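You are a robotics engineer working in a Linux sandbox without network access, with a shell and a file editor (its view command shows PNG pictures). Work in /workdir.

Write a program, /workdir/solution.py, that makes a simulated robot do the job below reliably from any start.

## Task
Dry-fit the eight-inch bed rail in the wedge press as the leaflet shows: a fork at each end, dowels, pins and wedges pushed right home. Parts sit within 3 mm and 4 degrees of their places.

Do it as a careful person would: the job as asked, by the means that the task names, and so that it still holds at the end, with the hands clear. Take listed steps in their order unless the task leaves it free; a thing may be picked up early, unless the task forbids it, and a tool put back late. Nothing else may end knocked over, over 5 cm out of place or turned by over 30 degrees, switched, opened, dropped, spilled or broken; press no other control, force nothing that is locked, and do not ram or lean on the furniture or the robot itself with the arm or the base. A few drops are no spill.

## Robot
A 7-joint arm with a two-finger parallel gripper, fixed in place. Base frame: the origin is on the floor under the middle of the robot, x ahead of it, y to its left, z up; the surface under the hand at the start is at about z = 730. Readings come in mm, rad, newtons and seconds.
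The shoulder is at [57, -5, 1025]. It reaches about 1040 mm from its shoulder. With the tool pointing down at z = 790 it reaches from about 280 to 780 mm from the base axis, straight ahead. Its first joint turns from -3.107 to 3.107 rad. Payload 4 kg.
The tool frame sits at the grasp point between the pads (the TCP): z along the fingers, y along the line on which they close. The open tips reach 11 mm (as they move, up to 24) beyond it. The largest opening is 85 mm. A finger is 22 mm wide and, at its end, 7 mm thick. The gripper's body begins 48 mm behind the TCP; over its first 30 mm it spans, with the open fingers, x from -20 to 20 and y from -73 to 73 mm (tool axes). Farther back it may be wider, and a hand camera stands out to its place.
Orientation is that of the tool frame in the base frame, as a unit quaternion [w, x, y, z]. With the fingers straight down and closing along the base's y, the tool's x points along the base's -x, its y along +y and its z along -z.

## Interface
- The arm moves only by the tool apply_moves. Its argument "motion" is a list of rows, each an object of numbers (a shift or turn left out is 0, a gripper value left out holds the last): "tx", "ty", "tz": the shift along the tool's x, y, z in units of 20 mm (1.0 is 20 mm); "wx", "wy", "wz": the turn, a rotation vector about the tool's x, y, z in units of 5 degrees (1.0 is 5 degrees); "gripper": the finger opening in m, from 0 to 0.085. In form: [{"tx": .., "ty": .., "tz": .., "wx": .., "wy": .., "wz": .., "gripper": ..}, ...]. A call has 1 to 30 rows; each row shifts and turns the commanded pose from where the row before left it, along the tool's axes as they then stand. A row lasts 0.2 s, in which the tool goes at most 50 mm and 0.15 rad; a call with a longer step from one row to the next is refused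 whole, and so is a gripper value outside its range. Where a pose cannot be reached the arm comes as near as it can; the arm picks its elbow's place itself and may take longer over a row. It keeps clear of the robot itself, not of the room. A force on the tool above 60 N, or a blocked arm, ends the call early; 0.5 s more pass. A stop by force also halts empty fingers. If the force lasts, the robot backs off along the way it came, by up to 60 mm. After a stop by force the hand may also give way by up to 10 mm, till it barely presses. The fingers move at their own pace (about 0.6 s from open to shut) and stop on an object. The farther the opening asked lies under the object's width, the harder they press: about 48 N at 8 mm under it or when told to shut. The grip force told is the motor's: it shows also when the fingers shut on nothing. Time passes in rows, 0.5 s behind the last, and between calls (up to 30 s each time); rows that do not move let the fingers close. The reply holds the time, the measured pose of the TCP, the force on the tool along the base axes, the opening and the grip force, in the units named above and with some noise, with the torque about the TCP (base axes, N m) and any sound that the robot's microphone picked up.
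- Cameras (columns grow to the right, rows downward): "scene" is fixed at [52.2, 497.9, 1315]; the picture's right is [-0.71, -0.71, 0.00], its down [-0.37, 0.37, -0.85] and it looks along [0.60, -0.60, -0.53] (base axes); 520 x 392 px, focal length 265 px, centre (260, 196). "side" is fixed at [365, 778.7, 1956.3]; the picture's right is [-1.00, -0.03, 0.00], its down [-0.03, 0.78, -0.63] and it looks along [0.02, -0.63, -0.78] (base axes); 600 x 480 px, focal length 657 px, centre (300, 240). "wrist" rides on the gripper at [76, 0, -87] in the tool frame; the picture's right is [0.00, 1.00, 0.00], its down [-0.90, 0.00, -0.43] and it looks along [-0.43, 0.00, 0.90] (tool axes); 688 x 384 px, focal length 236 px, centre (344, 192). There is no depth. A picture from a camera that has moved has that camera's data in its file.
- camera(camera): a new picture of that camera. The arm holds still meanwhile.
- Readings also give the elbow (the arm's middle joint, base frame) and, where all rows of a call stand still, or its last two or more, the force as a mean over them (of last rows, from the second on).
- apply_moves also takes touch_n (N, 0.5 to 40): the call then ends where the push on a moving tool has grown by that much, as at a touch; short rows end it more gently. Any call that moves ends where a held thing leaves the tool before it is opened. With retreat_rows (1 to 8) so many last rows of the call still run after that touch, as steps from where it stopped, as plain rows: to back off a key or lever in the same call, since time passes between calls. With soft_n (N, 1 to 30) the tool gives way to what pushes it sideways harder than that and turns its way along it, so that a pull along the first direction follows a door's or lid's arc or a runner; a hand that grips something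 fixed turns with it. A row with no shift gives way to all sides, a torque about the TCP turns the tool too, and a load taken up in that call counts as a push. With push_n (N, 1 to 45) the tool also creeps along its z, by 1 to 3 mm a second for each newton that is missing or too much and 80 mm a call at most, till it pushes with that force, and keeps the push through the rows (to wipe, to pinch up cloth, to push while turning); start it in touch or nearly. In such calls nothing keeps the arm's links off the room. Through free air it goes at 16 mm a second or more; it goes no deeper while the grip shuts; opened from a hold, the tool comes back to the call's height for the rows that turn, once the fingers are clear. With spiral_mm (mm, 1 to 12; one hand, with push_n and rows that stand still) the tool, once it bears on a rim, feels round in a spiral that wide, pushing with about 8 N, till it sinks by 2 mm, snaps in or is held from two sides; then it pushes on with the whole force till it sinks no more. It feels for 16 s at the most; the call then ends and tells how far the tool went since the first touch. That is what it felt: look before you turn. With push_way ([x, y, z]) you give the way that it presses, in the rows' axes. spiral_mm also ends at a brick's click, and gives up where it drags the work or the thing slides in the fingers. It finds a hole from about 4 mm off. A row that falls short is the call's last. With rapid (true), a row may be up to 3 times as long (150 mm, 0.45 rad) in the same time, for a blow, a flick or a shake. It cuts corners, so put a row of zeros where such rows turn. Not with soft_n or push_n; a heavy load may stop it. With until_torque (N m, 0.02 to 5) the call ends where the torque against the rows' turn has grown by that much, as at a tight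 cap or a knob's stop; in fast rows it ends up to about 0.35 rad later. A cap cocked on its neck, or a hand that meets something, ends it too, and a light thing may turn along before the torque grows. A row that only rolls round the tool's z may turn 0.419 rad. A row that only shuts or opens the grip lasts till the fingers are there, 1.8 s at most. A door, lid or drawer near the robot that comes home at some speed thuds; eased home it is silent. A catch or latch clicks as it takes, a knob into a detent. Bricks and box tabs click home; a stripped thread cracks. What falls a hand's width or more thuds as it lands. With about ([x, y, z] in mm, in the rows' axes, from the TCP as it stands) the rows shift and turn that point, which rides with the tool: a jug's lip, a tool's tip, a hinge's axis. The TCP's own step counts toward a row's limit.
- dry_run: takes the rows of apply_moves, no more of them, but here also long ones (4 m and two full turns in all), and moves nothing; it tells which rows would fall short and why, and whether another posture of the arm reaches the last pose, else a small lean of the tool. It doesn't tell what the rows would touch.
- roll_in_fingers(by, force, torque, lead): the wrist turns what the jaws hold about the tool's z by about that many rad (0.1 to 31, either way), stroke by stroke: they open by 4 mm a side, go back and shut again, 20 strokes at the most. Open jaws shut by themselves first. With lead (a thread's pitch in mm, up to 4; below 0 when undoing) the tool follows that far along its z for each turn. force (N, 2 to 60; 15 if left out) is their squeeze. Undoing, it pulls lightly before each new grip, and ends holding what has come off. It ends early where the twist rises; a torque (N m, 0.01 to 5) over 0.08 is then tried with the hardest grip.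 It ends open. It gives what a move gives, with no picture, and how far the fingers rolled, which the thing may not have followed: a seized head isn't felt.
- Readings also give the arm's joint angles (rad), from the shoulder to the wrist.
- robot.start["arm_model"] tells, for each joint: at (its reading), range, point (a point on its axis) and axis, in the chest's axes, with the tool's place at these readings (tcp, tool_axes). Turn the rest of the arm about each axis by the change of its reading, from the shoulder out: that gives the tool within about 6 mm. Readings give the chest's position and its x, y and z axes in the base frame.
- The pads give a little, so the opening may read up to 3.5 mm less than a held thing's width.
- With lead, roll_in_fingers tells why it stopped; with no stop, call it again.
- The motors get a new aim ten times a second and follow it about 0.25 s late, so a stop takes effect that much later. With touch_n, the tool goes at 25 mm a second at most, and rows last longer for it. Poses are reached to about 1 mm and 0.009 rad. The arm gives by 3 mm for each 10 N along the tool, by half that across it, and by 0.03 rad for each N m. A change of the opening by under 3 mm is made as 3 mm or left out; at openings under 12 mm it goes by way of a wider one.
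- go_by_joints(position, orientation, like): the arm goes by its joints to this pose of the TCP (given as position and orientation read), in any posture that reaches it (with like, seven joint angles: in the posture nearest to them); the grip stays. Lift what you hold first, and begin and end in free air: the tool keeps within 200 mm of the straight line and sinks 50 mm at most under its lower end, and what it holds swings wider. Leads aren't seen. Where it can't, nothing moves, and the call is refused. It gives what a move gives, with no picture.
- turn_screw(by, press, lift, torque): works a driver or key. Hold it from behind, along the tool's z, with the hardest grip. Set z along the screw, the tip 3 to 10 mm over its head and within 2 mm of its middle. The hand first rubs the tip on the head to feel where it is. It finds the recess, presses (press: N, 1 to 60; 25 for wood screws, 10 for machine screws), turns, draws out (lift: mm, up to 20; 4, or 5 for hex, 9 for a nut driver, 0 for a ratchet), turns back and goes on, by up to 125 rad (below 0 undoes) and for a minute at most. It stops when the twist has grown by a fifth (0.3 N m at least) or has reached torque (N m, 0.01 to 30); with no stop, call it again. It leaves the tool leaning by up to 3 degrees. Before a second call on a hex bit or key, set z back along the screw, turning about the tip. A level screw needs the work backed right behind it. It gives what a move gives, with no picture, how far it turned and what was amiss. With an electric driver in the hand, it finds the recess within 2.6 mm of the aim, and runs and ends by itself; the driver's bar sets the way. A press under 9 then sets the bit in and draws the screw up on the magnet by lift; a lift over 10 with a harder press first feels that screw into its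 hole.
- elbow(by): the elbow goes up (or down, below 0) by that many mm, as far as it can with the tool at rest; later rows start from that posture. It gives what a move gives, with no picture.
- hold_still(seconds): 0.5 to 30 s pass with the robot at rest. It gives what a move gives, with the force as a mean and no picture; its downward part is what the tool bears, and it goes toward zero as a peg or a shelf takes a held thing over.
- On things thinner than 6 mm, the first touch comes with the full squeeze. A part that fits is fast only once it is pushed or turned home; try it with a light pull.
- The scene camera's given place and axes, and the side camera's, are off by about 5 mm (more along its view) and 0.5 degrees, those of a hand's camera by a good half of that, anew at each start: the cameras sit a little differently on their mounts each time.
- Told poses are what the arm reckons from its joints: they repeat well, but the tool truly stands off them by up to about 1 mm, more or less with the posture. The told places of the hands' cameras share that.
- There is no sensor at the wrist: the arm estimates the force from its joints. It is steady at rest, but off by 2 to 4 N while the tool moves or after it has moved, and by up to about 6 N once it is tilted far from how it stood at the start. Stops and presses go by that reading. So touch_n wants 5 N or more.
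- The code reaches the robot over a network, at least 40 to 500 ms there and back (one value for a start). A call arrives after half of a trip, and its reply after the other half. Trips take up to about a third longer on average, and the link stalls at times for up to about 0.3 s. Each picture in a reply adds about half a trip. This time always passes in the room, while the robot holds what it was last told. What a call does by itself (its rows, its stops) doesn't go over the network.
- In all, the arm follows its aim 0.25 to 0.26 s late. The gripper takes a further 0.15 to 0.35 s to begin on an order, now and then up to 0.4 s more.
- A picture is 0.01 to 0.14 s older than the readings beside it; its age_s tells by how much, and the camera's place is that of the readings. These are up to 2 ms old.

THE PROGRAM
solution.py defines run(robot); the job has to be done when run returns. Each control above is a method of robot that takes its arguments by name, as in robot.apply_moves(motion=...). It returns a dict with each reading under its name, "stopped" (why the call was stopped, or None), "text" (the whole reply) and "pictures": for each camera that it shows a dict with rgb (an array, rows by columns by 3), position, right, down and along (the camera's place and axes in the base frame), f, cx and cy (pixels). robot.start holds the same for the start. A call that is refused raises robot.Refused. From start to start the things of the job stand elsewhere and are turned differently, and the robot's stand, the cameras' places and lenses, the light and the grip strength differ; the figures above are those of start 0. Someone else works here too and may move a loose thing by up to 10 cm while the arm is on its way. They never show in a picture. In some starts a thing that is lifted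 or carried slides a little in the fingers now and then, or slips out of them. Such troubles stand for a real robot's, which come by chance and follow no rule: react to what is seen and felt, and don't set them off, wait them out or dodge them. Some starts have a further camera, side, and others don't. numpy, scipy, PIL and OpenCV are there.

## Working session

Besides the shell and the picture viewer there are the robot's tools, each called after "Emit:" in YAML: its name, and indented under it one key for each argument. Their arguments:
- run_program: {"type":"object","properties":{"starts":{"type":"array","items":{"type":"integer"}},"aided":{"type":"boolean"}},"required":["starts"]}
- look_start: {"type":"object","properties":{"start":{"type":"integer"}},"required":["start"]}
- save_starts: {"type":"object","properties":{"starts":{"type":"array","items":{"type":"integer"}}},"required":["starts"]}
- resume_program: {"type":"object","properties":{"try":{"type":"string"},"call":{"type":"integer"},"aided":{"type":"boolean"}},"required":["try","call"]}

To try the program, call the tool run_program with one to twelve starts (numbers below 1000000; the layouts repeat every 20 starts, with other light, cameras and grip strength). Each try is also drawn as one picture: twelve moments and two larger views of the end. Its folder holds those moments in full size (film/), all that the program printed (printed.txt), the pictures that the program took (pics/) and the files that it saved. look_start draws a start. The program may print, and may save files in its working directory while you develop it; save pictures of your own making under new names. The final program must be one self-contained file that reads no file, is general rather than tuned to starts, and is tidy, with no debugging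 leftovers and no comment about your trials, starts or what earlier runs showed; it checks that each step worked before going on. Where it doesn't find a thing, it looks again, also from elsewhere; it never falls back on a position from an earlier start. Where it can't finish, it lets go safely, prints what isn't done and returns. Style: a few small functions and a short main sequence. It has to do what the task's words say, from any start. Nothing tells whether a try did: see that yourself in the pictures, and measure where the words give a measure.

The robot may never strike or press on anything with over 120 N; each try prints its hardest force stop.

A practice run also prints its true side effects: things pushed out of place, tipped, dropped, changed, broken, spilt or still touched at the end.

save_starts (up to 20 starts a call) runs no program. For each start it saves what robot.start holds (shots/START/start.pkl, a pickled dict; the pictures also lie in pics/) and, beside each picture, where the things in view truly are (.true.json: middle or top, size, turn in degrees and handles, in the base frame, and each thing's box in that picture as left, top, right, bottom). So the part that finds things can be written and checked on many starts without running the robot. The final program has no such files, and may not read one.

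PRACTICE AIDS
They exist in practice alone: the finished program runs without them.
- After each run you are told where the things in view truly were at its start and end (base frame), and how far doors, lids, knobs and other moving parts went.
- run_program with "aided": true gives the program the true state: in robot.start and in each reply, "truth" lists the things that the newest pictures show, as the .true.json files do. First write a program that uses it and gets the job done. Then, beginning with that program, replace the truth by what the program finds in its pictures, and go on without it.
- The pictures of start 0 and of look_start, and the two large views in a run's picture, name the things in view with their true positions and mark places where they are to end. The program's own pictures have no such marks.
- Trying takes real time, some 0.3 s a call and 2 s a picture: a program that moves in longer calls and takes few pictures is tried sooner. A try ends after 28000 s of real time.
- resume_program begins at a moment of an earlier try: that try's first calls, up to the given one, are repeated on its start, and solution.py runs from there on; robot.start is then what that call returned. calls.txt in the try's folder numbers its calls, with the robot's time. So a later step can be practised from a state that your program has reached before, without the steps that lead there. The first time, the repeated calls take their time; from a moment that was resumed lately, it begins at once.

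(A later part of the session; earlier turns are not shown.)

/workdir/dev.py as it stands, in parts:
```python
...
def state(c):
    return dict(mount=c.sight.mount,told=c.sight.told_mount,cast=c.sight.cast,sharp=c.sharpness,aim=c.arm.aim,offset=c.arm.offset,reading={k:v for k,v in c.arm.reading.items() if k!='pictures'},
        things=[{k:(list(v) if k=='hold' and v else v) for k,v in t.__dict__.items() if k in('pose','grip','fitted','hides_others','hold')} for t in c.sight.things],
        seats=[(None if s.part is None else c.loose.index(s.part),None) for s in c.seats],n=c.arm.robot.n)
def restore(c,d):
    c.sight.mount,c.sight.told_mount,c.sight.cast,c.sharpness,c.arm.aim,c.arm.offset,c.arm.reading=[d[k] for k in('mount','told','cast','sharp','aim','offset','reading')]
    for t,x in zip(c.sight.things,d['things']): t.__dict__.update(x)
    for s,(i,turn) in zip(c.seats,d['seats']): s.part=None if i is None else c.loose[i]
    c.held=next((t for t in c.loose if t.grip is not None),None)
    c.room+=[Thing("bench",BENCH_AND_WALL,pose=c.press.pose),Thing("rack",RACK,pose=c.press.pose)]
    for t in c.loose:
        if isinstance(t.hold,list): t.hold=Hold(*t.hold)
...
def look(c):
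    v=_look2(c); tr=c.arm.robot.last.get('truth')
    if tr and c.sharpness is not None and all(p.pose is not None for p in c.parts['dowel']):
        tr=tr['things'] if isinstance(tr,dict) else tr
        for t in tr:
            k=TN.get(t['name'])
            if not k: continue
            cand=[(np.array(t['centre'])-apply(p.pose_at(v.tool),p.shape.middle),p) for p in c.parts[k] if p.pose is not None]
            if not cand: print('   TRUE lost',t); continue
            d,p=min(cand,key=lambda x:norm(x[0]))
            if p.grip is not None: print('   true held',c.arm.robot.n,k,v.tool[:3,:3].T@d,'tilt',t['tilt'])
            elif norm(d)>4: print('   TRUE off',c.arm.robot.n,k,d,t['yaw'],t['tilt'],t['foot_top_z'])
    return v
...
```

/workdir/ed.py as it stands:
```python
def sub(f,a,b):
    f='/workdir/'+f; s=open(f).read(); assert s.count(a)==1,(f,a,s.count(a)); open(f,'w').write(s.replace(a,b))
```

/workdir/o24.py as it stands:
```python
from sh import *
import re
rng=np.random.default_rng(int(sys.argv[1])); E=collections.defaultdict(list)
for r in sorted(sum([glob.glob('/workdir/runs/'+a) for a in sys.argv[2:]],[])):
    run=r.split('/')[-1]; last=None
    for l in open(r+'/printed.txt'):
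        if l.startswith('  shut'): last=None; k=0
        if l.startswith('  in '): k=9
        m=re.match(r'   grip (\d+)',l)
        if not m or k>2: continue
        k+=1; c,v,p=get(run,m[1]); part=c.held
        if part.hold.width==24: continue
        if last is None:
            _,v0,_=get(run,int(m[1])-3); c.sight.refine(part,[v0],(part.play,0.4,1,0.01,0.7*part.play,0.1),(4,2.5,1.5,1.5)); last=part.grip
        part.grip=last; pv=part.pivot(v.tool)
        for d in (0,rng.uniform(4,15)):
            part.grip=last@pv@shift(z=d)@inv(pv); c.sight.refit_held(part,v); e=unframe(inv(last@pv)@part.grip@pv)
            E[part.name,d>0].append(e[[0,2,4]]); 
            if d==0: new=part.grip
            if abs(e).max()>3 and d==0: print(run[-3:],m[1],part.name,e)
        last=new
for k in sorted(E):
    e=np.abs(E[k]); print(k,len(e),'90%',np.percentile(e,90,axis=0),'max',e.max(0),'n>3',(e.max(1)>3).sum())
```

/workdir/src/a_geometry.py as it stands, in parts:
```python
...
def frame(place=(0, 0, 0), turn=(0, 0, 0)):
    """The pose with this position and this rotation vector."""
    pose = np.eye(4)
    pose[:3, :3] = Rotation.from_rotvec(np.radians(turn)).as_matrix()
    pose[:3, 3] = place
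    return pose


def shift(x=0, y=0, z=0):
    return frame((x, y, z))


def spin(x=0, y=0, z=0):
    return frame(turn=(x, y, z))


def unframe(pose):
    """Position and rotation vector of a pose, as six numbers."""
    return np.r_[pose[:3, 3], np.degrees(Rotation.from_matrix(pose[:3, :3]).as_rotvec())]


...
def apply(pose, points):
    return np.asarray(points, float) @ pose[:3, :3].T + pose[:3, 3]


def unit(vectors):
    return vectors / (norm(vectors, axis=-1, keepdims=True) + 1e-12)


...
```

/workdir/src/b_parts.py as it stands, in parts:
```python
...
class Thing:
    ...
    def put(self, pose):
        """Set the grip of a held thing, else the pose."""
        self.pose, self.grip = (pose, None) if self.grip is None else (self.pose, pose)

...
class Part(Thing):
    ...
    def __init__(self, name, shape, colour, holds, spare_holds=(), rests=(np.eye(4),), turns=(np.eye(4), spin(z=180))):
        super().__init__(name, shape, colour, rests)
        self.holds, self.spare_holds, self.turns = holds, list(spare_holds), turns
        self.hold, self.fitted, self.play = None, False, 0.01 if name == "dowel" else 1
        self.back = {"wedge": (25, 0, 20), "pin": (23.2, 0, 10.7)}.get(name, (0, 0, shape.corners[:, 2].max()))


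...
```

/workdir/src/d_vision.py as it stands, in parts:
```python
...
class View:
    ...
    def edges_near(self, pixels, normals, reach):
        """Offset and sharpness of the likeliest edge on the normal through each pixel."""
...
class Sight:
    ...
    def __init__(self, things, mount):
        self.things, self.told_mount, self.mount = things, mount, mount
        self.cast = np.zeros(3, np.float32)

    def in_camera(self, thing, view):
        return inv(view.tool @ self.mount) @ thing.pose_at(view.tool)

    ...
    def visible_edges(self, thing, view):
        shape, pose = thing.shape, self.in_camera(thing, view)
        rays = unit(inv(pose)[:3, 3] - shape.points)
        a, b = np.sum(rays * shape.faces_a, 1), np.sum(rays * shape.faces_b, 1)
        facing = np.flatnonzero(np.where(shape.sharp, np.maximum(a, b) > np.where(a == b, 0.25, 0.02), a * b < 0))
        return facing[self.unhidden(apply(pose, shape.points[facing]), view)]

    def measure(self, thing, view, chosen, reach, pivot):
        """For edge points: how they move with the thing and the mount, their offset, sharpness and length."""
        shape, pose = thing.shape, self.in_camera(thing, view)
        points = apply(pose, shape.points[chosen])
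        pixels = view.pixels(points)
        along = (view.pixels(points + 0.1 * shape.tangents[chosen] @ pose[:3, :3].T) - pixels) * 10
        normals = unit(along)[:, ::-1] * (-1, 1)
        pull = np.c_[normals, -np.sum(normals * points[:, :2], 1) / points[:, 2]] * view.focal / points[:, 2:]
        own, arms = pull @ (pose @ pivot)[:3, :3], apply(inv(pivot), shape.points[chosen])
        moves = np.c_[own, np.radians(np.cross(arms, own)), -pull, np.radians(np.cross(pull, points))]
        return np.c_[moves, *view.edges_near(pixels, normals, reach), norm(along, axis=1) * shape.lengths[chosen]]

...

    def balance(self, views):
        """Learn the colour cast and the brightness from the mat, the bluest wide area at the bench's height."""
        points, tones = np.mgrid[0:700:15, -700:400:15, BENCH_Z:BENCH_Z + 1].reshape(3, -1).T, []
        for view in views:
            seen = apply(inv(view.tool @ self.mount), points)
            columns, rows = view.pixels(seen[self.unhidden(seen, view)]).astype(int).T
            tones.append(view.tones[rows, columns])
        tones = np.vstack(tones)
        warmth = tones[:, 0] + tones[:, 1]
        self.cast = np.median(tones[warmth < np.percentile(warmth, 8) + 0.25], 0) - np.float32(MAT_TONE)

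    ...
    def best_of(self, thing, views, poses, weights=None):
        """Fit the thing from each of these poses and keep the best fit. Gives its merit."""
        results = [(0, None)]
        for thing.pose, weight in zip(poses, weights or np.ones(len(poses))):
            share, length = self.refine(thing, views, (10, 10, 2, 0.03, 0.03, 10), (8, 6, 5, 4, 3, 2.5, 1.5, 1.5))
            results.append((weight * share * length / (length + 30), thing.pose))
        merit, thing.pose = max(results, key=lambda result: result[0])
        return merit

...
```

```bash
cd /workdir; python - <<'E'
from ed import sub
s=open('src/d_vision.py').read()
a=s.index('    def measure(self'); b=s.index('    def balance(self')
s=s[:a]+'''    def measure(self, thing, seen, reach, pivot):
        """For edge points: how they move with the thing and the mount, their offset, sharpness and length."""
        shape, rows = thing.shape, [np.zeros((0, 15))]
        for view, chosen in seen:
            if len(chosen):
                pose = self.in_camera(thing, view)
                points = apply(pose, shape.points[chosen])
                pixels = view.pixels(points)
                along = (view.pixels(points + 0.1 * shape.tangents[chosen] @ pose[:3, :3].T) - pixels) * 10
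                normals = unit(along)[:, ::-1] * (-1, 1)
                pull = np.c_[normals, -np.sum(normals * points[:, :2], 1) / points[:, 2]] * view.focal / points[:, 2:]
                own, arms = pull @ (pose @ pivot)[:3, :3], apply(inv(pivot), shape.points[chosen])
                rows.append(np.c_[own, np.radians(np.cross(arms, own)), -pull, np.radians(np.cross(pull, points)),
                                  *view.edges_near(pixels, normals, reach), norm(along, axis=1) * shape.lengths[chosen]])
        return np.vstack(rows)[:, :12], *np.vstack(rows)[:, 12:].T

    def refine(self, thing, views, slack, reaches=(6, 4, 2.5, 1.5, 1.5), mount_slack=(1e-4, 1e-4)):
        """Fit the thing's pose to the edges. The slack tells how far it may be off, along and about level axes."""
        start, mount, step = thing.pose if thing.grip is None else thing.grip, self.mount, np.zeros(12)
        pivot, stiffness = thing.pivot(views[0].tool), np.diag(np.r_[slack, np.repeat(mount_slack, 3)] ** -2.0)
        for turn, reach in enumerate(reaches):
            if turn % 3 == 0:
                seen = [(view, self.visible_edges(thing, view)) for view in views]
            moves, offsets, sharpness, lengths = self.measure(thing, seen, reach, pivot)
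            change = np.zeros(12)
            for scale in (2, 1, 0.5, 0.3):
                misses = (offsets - moves @ change) / (reach * scale)
                weighted = moves.T * sharpness * lengths / (1 + misses ** 2) ** 2 / (1.2 + lengths.sum() / 400)
                change = np.linalg.solve(weighted @ moves + stiffness, weighted @ offsets - stiffness @ step)
            step += change
            thing.put(start @ pivot @ frame(step[:3], step[3:6]) @ inv(pivot))
            self.mount = mount @ frame(step[6:9], step[9:])

    def merit(self, thing, views, axis=None):
        """The share of the thing's edges that is found, or of those that tell its place along an axis."""
        seen = [(view, self.visible_edges(thing, view)) for view in views]
        moves, offsets, sharpness, lengths = self.measure(thing, seen, 1.5, thing.pivot(views[0].tool))
        if axis is not None:
            lengths = lengths * np.abs(moves[:, axis]) / np.abs(moves[:, axis]).max(initial=1e-6)
        found = np.minimum(2 * sharpness, 1) * (np.abs(offsets) < 0.8)
        return found @ lengths / (lengths.sum() + (20 if axis is None else 4)) / self.clarity

    def refit_held(self, part, view):
        """Fit a part in the fingers. It is taken to have slid down or swung only where that fits much better."""
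        before, pivot = part.grip, part.pivot(view.tool)
        self.refine(part, [view], (0.2 * part.play, 0.3, 0.2, 0.01, 0.05, 0.1), (2.5, 1.5, 1.5))
        fits = [(self.merit(part, [view], 2) + 0.17, part.grip)]
        for drop, swing in itertools.product(range(0, 22, 5), (0, 6 * part.play, -6 * part.play)):
            part.grip = before @ pivot @ frame((0, 0, -drop), (0, swing, 0)) @ inv(pivot)
            self.refine(part, [view], (0.3 * part.play, 0.4, 3, 0.01, 0.05 + 3 * part.play, 0.1), (8, 6, 4, 2.5, 1.5, 1.5))
            move = np.abs(unframe(inv(before @ pivot) @ part.grip @ pivot)).sum()
            fits.append((self.merit(part, [view], 2) - min(move, 8) / 100, part.grip))
        part.grip = max(fits, key=lambda fit: fit[0])[1]

'''+s[b:]
open('src/d_vision.py','w').write(s)
sub('src/d_vision.py','self.cast = np.zeros(3, np.float32)','self.cast, self.clarity = np.zeros(3, np.float32), 1.0')
sub('src/d_vision.py','''            share, length = self.refine(thing, views, (10, 10, 2, 0.03, 0.03, 10), (8, 6, 5, 4, 3, 2.5, 1.5, 1.5))
            results.append((weight * share * length / (length + 30), thing.pose))
        merit, thing.pose = max(results, key=lambda result: result[0])
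        return merit''','''            self.refine(thing, views, (10, 10, 2, 0.03, 0.03, 10), (8, 6, 5, 4, 3, 2.5, 1.5, 1.5))
            results.append((weight * self.merit(thing, views), thing.pose))
        merit, thing.pose = max(results, key=lambda result: result[0])
        return merit''')
sub('dev.py',"sharp=c.sharpness,","sharp=c.sight.clarity,")
sub('dev.py',"c.sight.cast,c.sharpness,","c.sight.cast,c.sight.clarity,")
sub('dev.py',"    c.held=next(","    c.surveyed=True; c.sight.clarity=c.sight.clarity or 1.0\n    c.held=next(")
sub('dev.py',"c.sharpness is not None","c.surveyed")
E
(python o24.py 0 '026_start10*' > a.txt &  python o24.py 1 '026_start11*' >b.txt; wait); cat a.txt b.txt
```

```text
102 480 wedge [ 0.02 -0.11 -0.51 -0.    3.46  0.01]
102 483 wedge [-0.41 -0.13  0.85  0.   -4.    0.01]
105 37 wide board [ 0.17 -0.03 -3.27  0.   -0.   -0.02]
105 358 batten [ 0.    0.14 -4.12 -0.    0.15 -0.02]
('batten', False) 21 90% [0.   0.2  0.01] max [0.   4.12 0.15] n>3 1
('batten', True) 21 90% [2.07 4.32 0.24] max [2.1  7.57 0.64] n>3 3
('dowel', False) 124 90% [0.   0.06 0.  ] max [0.   0.15 0.06] n>3 0
('dowel', True) 124 90% [0.01 0.22 0.06] max [ 0.02 13.96  0.07] n>3 3
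('fork', False) 42 90% [0.06 0.07 0.01] max [0.08 0.09 0.01] n>3 0
('fork', True) 42 90% [1.08 1.14 0.44] max [1.11 1.27 0.82] n>3 0
('narrow board', False) 21 90% [0.   0.1  0.01] max [0.   0.15 0.02] n>3 0
('narrow board', True) 21 90% [1.57 6.03 0.83] max [ 2.05 10.65  3.52] n>3 3
('pin', False) 36 90% [0.03 0.1  0.  ] max [0.18 0.19 2.16] n>3 0
('pin', True) 36 90% [0.55 0.8  1.68] max [1.27 1.65 4.16] n>3 1
('wedge', False) 36 90% [0.09 0.26 0.01] max [0.41 0.85 4.  ] n>3 2
('wedge', True) 36 90% [0.96 1.27 3.  ] max [1.45 1.86 3.84] n>3 4
('wide board', False) 21 90% [0.05 0.09 0.01] max [0.17 3.27 0.01] n>3 1
('wide board', True) 21 90% [0.25 0.3  0.27] max [0.49 3.21 0.36] n>3 1
112 451 wedge [-0.72  0.11  0.04  0.   -3.12  0.01]
('batten', False) 15 90% [0.01 0.1  0.01] max [0.01 0.21 0.03] n>3 0
('batten', True) 15 90% [2.08 0.21 0.2 ] max [2.13 0.33 0.31] n>3 0
('dowel', False) 90 90% [0.   0.05 0.  ] max [0.   0.37 0.06] n>3 0
('dowel', True) 90 90% [0.01 0.2  0.06] max [ 0.02 12.28  0.06] n>3 2
('fork', False) 30 90% [0.05 0.05 0.01] max [0.08 0.07 0.01] n>3 0
('fork', True) 30 90% [1.07 1.27 0.55] max [1.22 1.77 2.39] n>3 0
('narrow board', False) 15 90% [0.   0.18 0.01] max [0.   0.24 0.02] n>3 0
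('narrow board', True) 15 90% [2.05 0.99 0.8 ] max [ 2.13 10.79  2.1 ] n>3 1
('pin', False) 30 90% [0.02 0.08 0.  ] max [0.05 0.1  0.  ] n>3 0
('pin', True) 30 90% [0.41 0.48 1.64] max [0.95 1.08 1.8 ] n>3 0
('wedge', False) 30 90% [0.27 0.13 0.01] max [0.72 1.3  3.12] n>3 1
('wedge', True) 30 90% [1.06 1.33 1.85] max [1.44 2.53 2.87] n>3 0
('wide board', False) 15 90% [0.02 0.04 0.01] max [0.03 0.05 0.01] n>3 0
('wide board', True) 15 90% [0.37 0.19 0.28] max [0.44 0.25 0.35] n>3 0
```

```bash
cd /workdir; python - <<'E'
from ed import sub
sub('src/d_vision.py','pivot @ frame((0, 0, -drop), (0, swing, 0)) @ inv(pivot)','pivot @ spin(y=swing) @ shift(z=-drop) @ inv(pivot)')
sub('src/d_vision.py','''            move = np.abs(unframe(inv(before @ pivot) @ part.grip @ pivot)).sum()
            fits.append((self.merit(part, [view], 2) - min(move, 8) / 100, part.grip))''','''            move = np.abs(unframe(inv(before @ pivot) @ part.grip @ pivot))
            fits.append((self.merit(part, [view], 2) - (min(move[2], 8) + min(move[4] / part.play, 8 / part.play ** 0.6)) / 100, part.grip))''')
sub('src/d_vision.py','''(0.2 * part.play, 0.3''','''(0.2 * part.play, 0.3''')
sub('src/b_parts.py','0.01 if name == "dowel" else 1','0.01 if name == "dowel" else 0.25 if shape.radius < 100 else 1')
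sub('o24.py','(part.play,0.4,1,0.01,0.7*part.play,0.1)','(part.play**.5,0.4,1,0.01,0.7*part.play,0.1)')
E
sed -i 's/min(move\[4\] \/ part.play, 8 \/ part.play \*\* 0.6)/min(move[4], 5) \/ max(part.play, 0.25)/' src/d_vision.py
(python o24.py 0 '026_start10*' > a.txt &  python o24.py 1 '026_start11*' >b.txt; wait); cat a.txt b.txt
```

```text
105 37 wide board [ 0.01 -0.03 -3.41 -0.    0.01 -0.02]
105 358 batten [ 0.    0.14 -4.19 -0.    0.08 -0.02]
('batten', False) 21 90% [0.   0.2  0.01] max [0.   4.19 0.14] n>3 1
('batten', True) 21 90% [0.06 4.31 0.32] max [0.11 7.57 0.64] n>3 3
('dowel', False) 124 90% [0.   0.06 0.  ] max [0.   0.15 0.06] n>3 0
('dowel', True) 124 90% [0.   0.24 0.06] max [ 0.01 13.96  0.06] n>3 4
('fork', False) 42 90% [0.01 0.07 0.01] max [0.02 0.12 0.39] n>3 0
('fork', True) 42 90% [0.04 0.17 0.39] max [0.07 0.26 0.9 ] n>3 0
('narrow board', False) 21 90% [0.   0.1  0.01] max [0.   0.15 0.02] n>3 0
('narrow board', True) 21 90% [0.07 8.22 0.79] max [ 0.68 10.65  3.52] n>3 4
('pin', False) 36 90% [0.   0.11 0.  ] max [0.01 0.12 0.01] n>3 0
('pin', True) 36 90% [0.09 0.32 1.08] max [0.24 0.47 1.61] n>3 0
('wedge', False) 36 90% [0.01 0.28 0.01] max [0.01 1.37 1.28] n>3 0
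('wedge', True) 36 90% [0.08 0.54 1.29] max [0.25 1.28 1.76] n>3 0
('wide board', False) 21 90% [0.03 0.09 0.01] max [0.05 3.41 0.01] n>3 1
('wide board', True) 21 90% [0.1  0.21 0.13] max [0.14 3.43 0.16] n>3 1
('batten', False) 15 90% [0.01 0.1  0.01] max [0.01 0.21 0.03] n>3 0
('batten', True) 15 90% [0.02 0.17 0.14] max [0.04 0.27 0.27] n>3 0
('dowel', False) 90 90% [0.   0.05 0.  ] max [0.01 0.36 0.06] n>3 0
('dowel', True) 90 90% [0.   0.2  0.06] max [ 0.01 12.29  0.06] n>3 2
('fork', False) 30 90% [0.01 0.08 0.01] max [0.02 0.11 0.42] n>3 0
('fork', True) 30 90% [0.04 0.19 0.45] max [ 0.19 14.5   1.28] n>3 1
('narrow board', False) 15 90% [0.   0.18 0.01] max [0.   0.24 0.02] n>3 0
('narrow board', True) 15 90% [0.06 0.91 0.62] max [ 0.16 10.79  0.78] n>3 1
('pin', False) 30 90% [0.01 0.09 0.  ] max [0.01 0.09 0.  ] n>3 0
('pin', True) 30 90% [0.06 0.29 0.97] max [0.14 0.37 1.33] n>3 0
('wedge', False) 30 90% [0.02 0.83 1.03] max [0.05 1.25 1.74] n>3 0
('wedge', True) 30 90% [0.16 0.62 1.05] max [0.24 0.95 1.51] n>3 0
('wide board', False) 15 90% [0.02 0.04 0.01] max [0.03 0.05 0.01] n>3 0
('wide board', True) 15 90% [0.11 0.09 0.13] max [0.11 0.13 0.16] n>3 0
```

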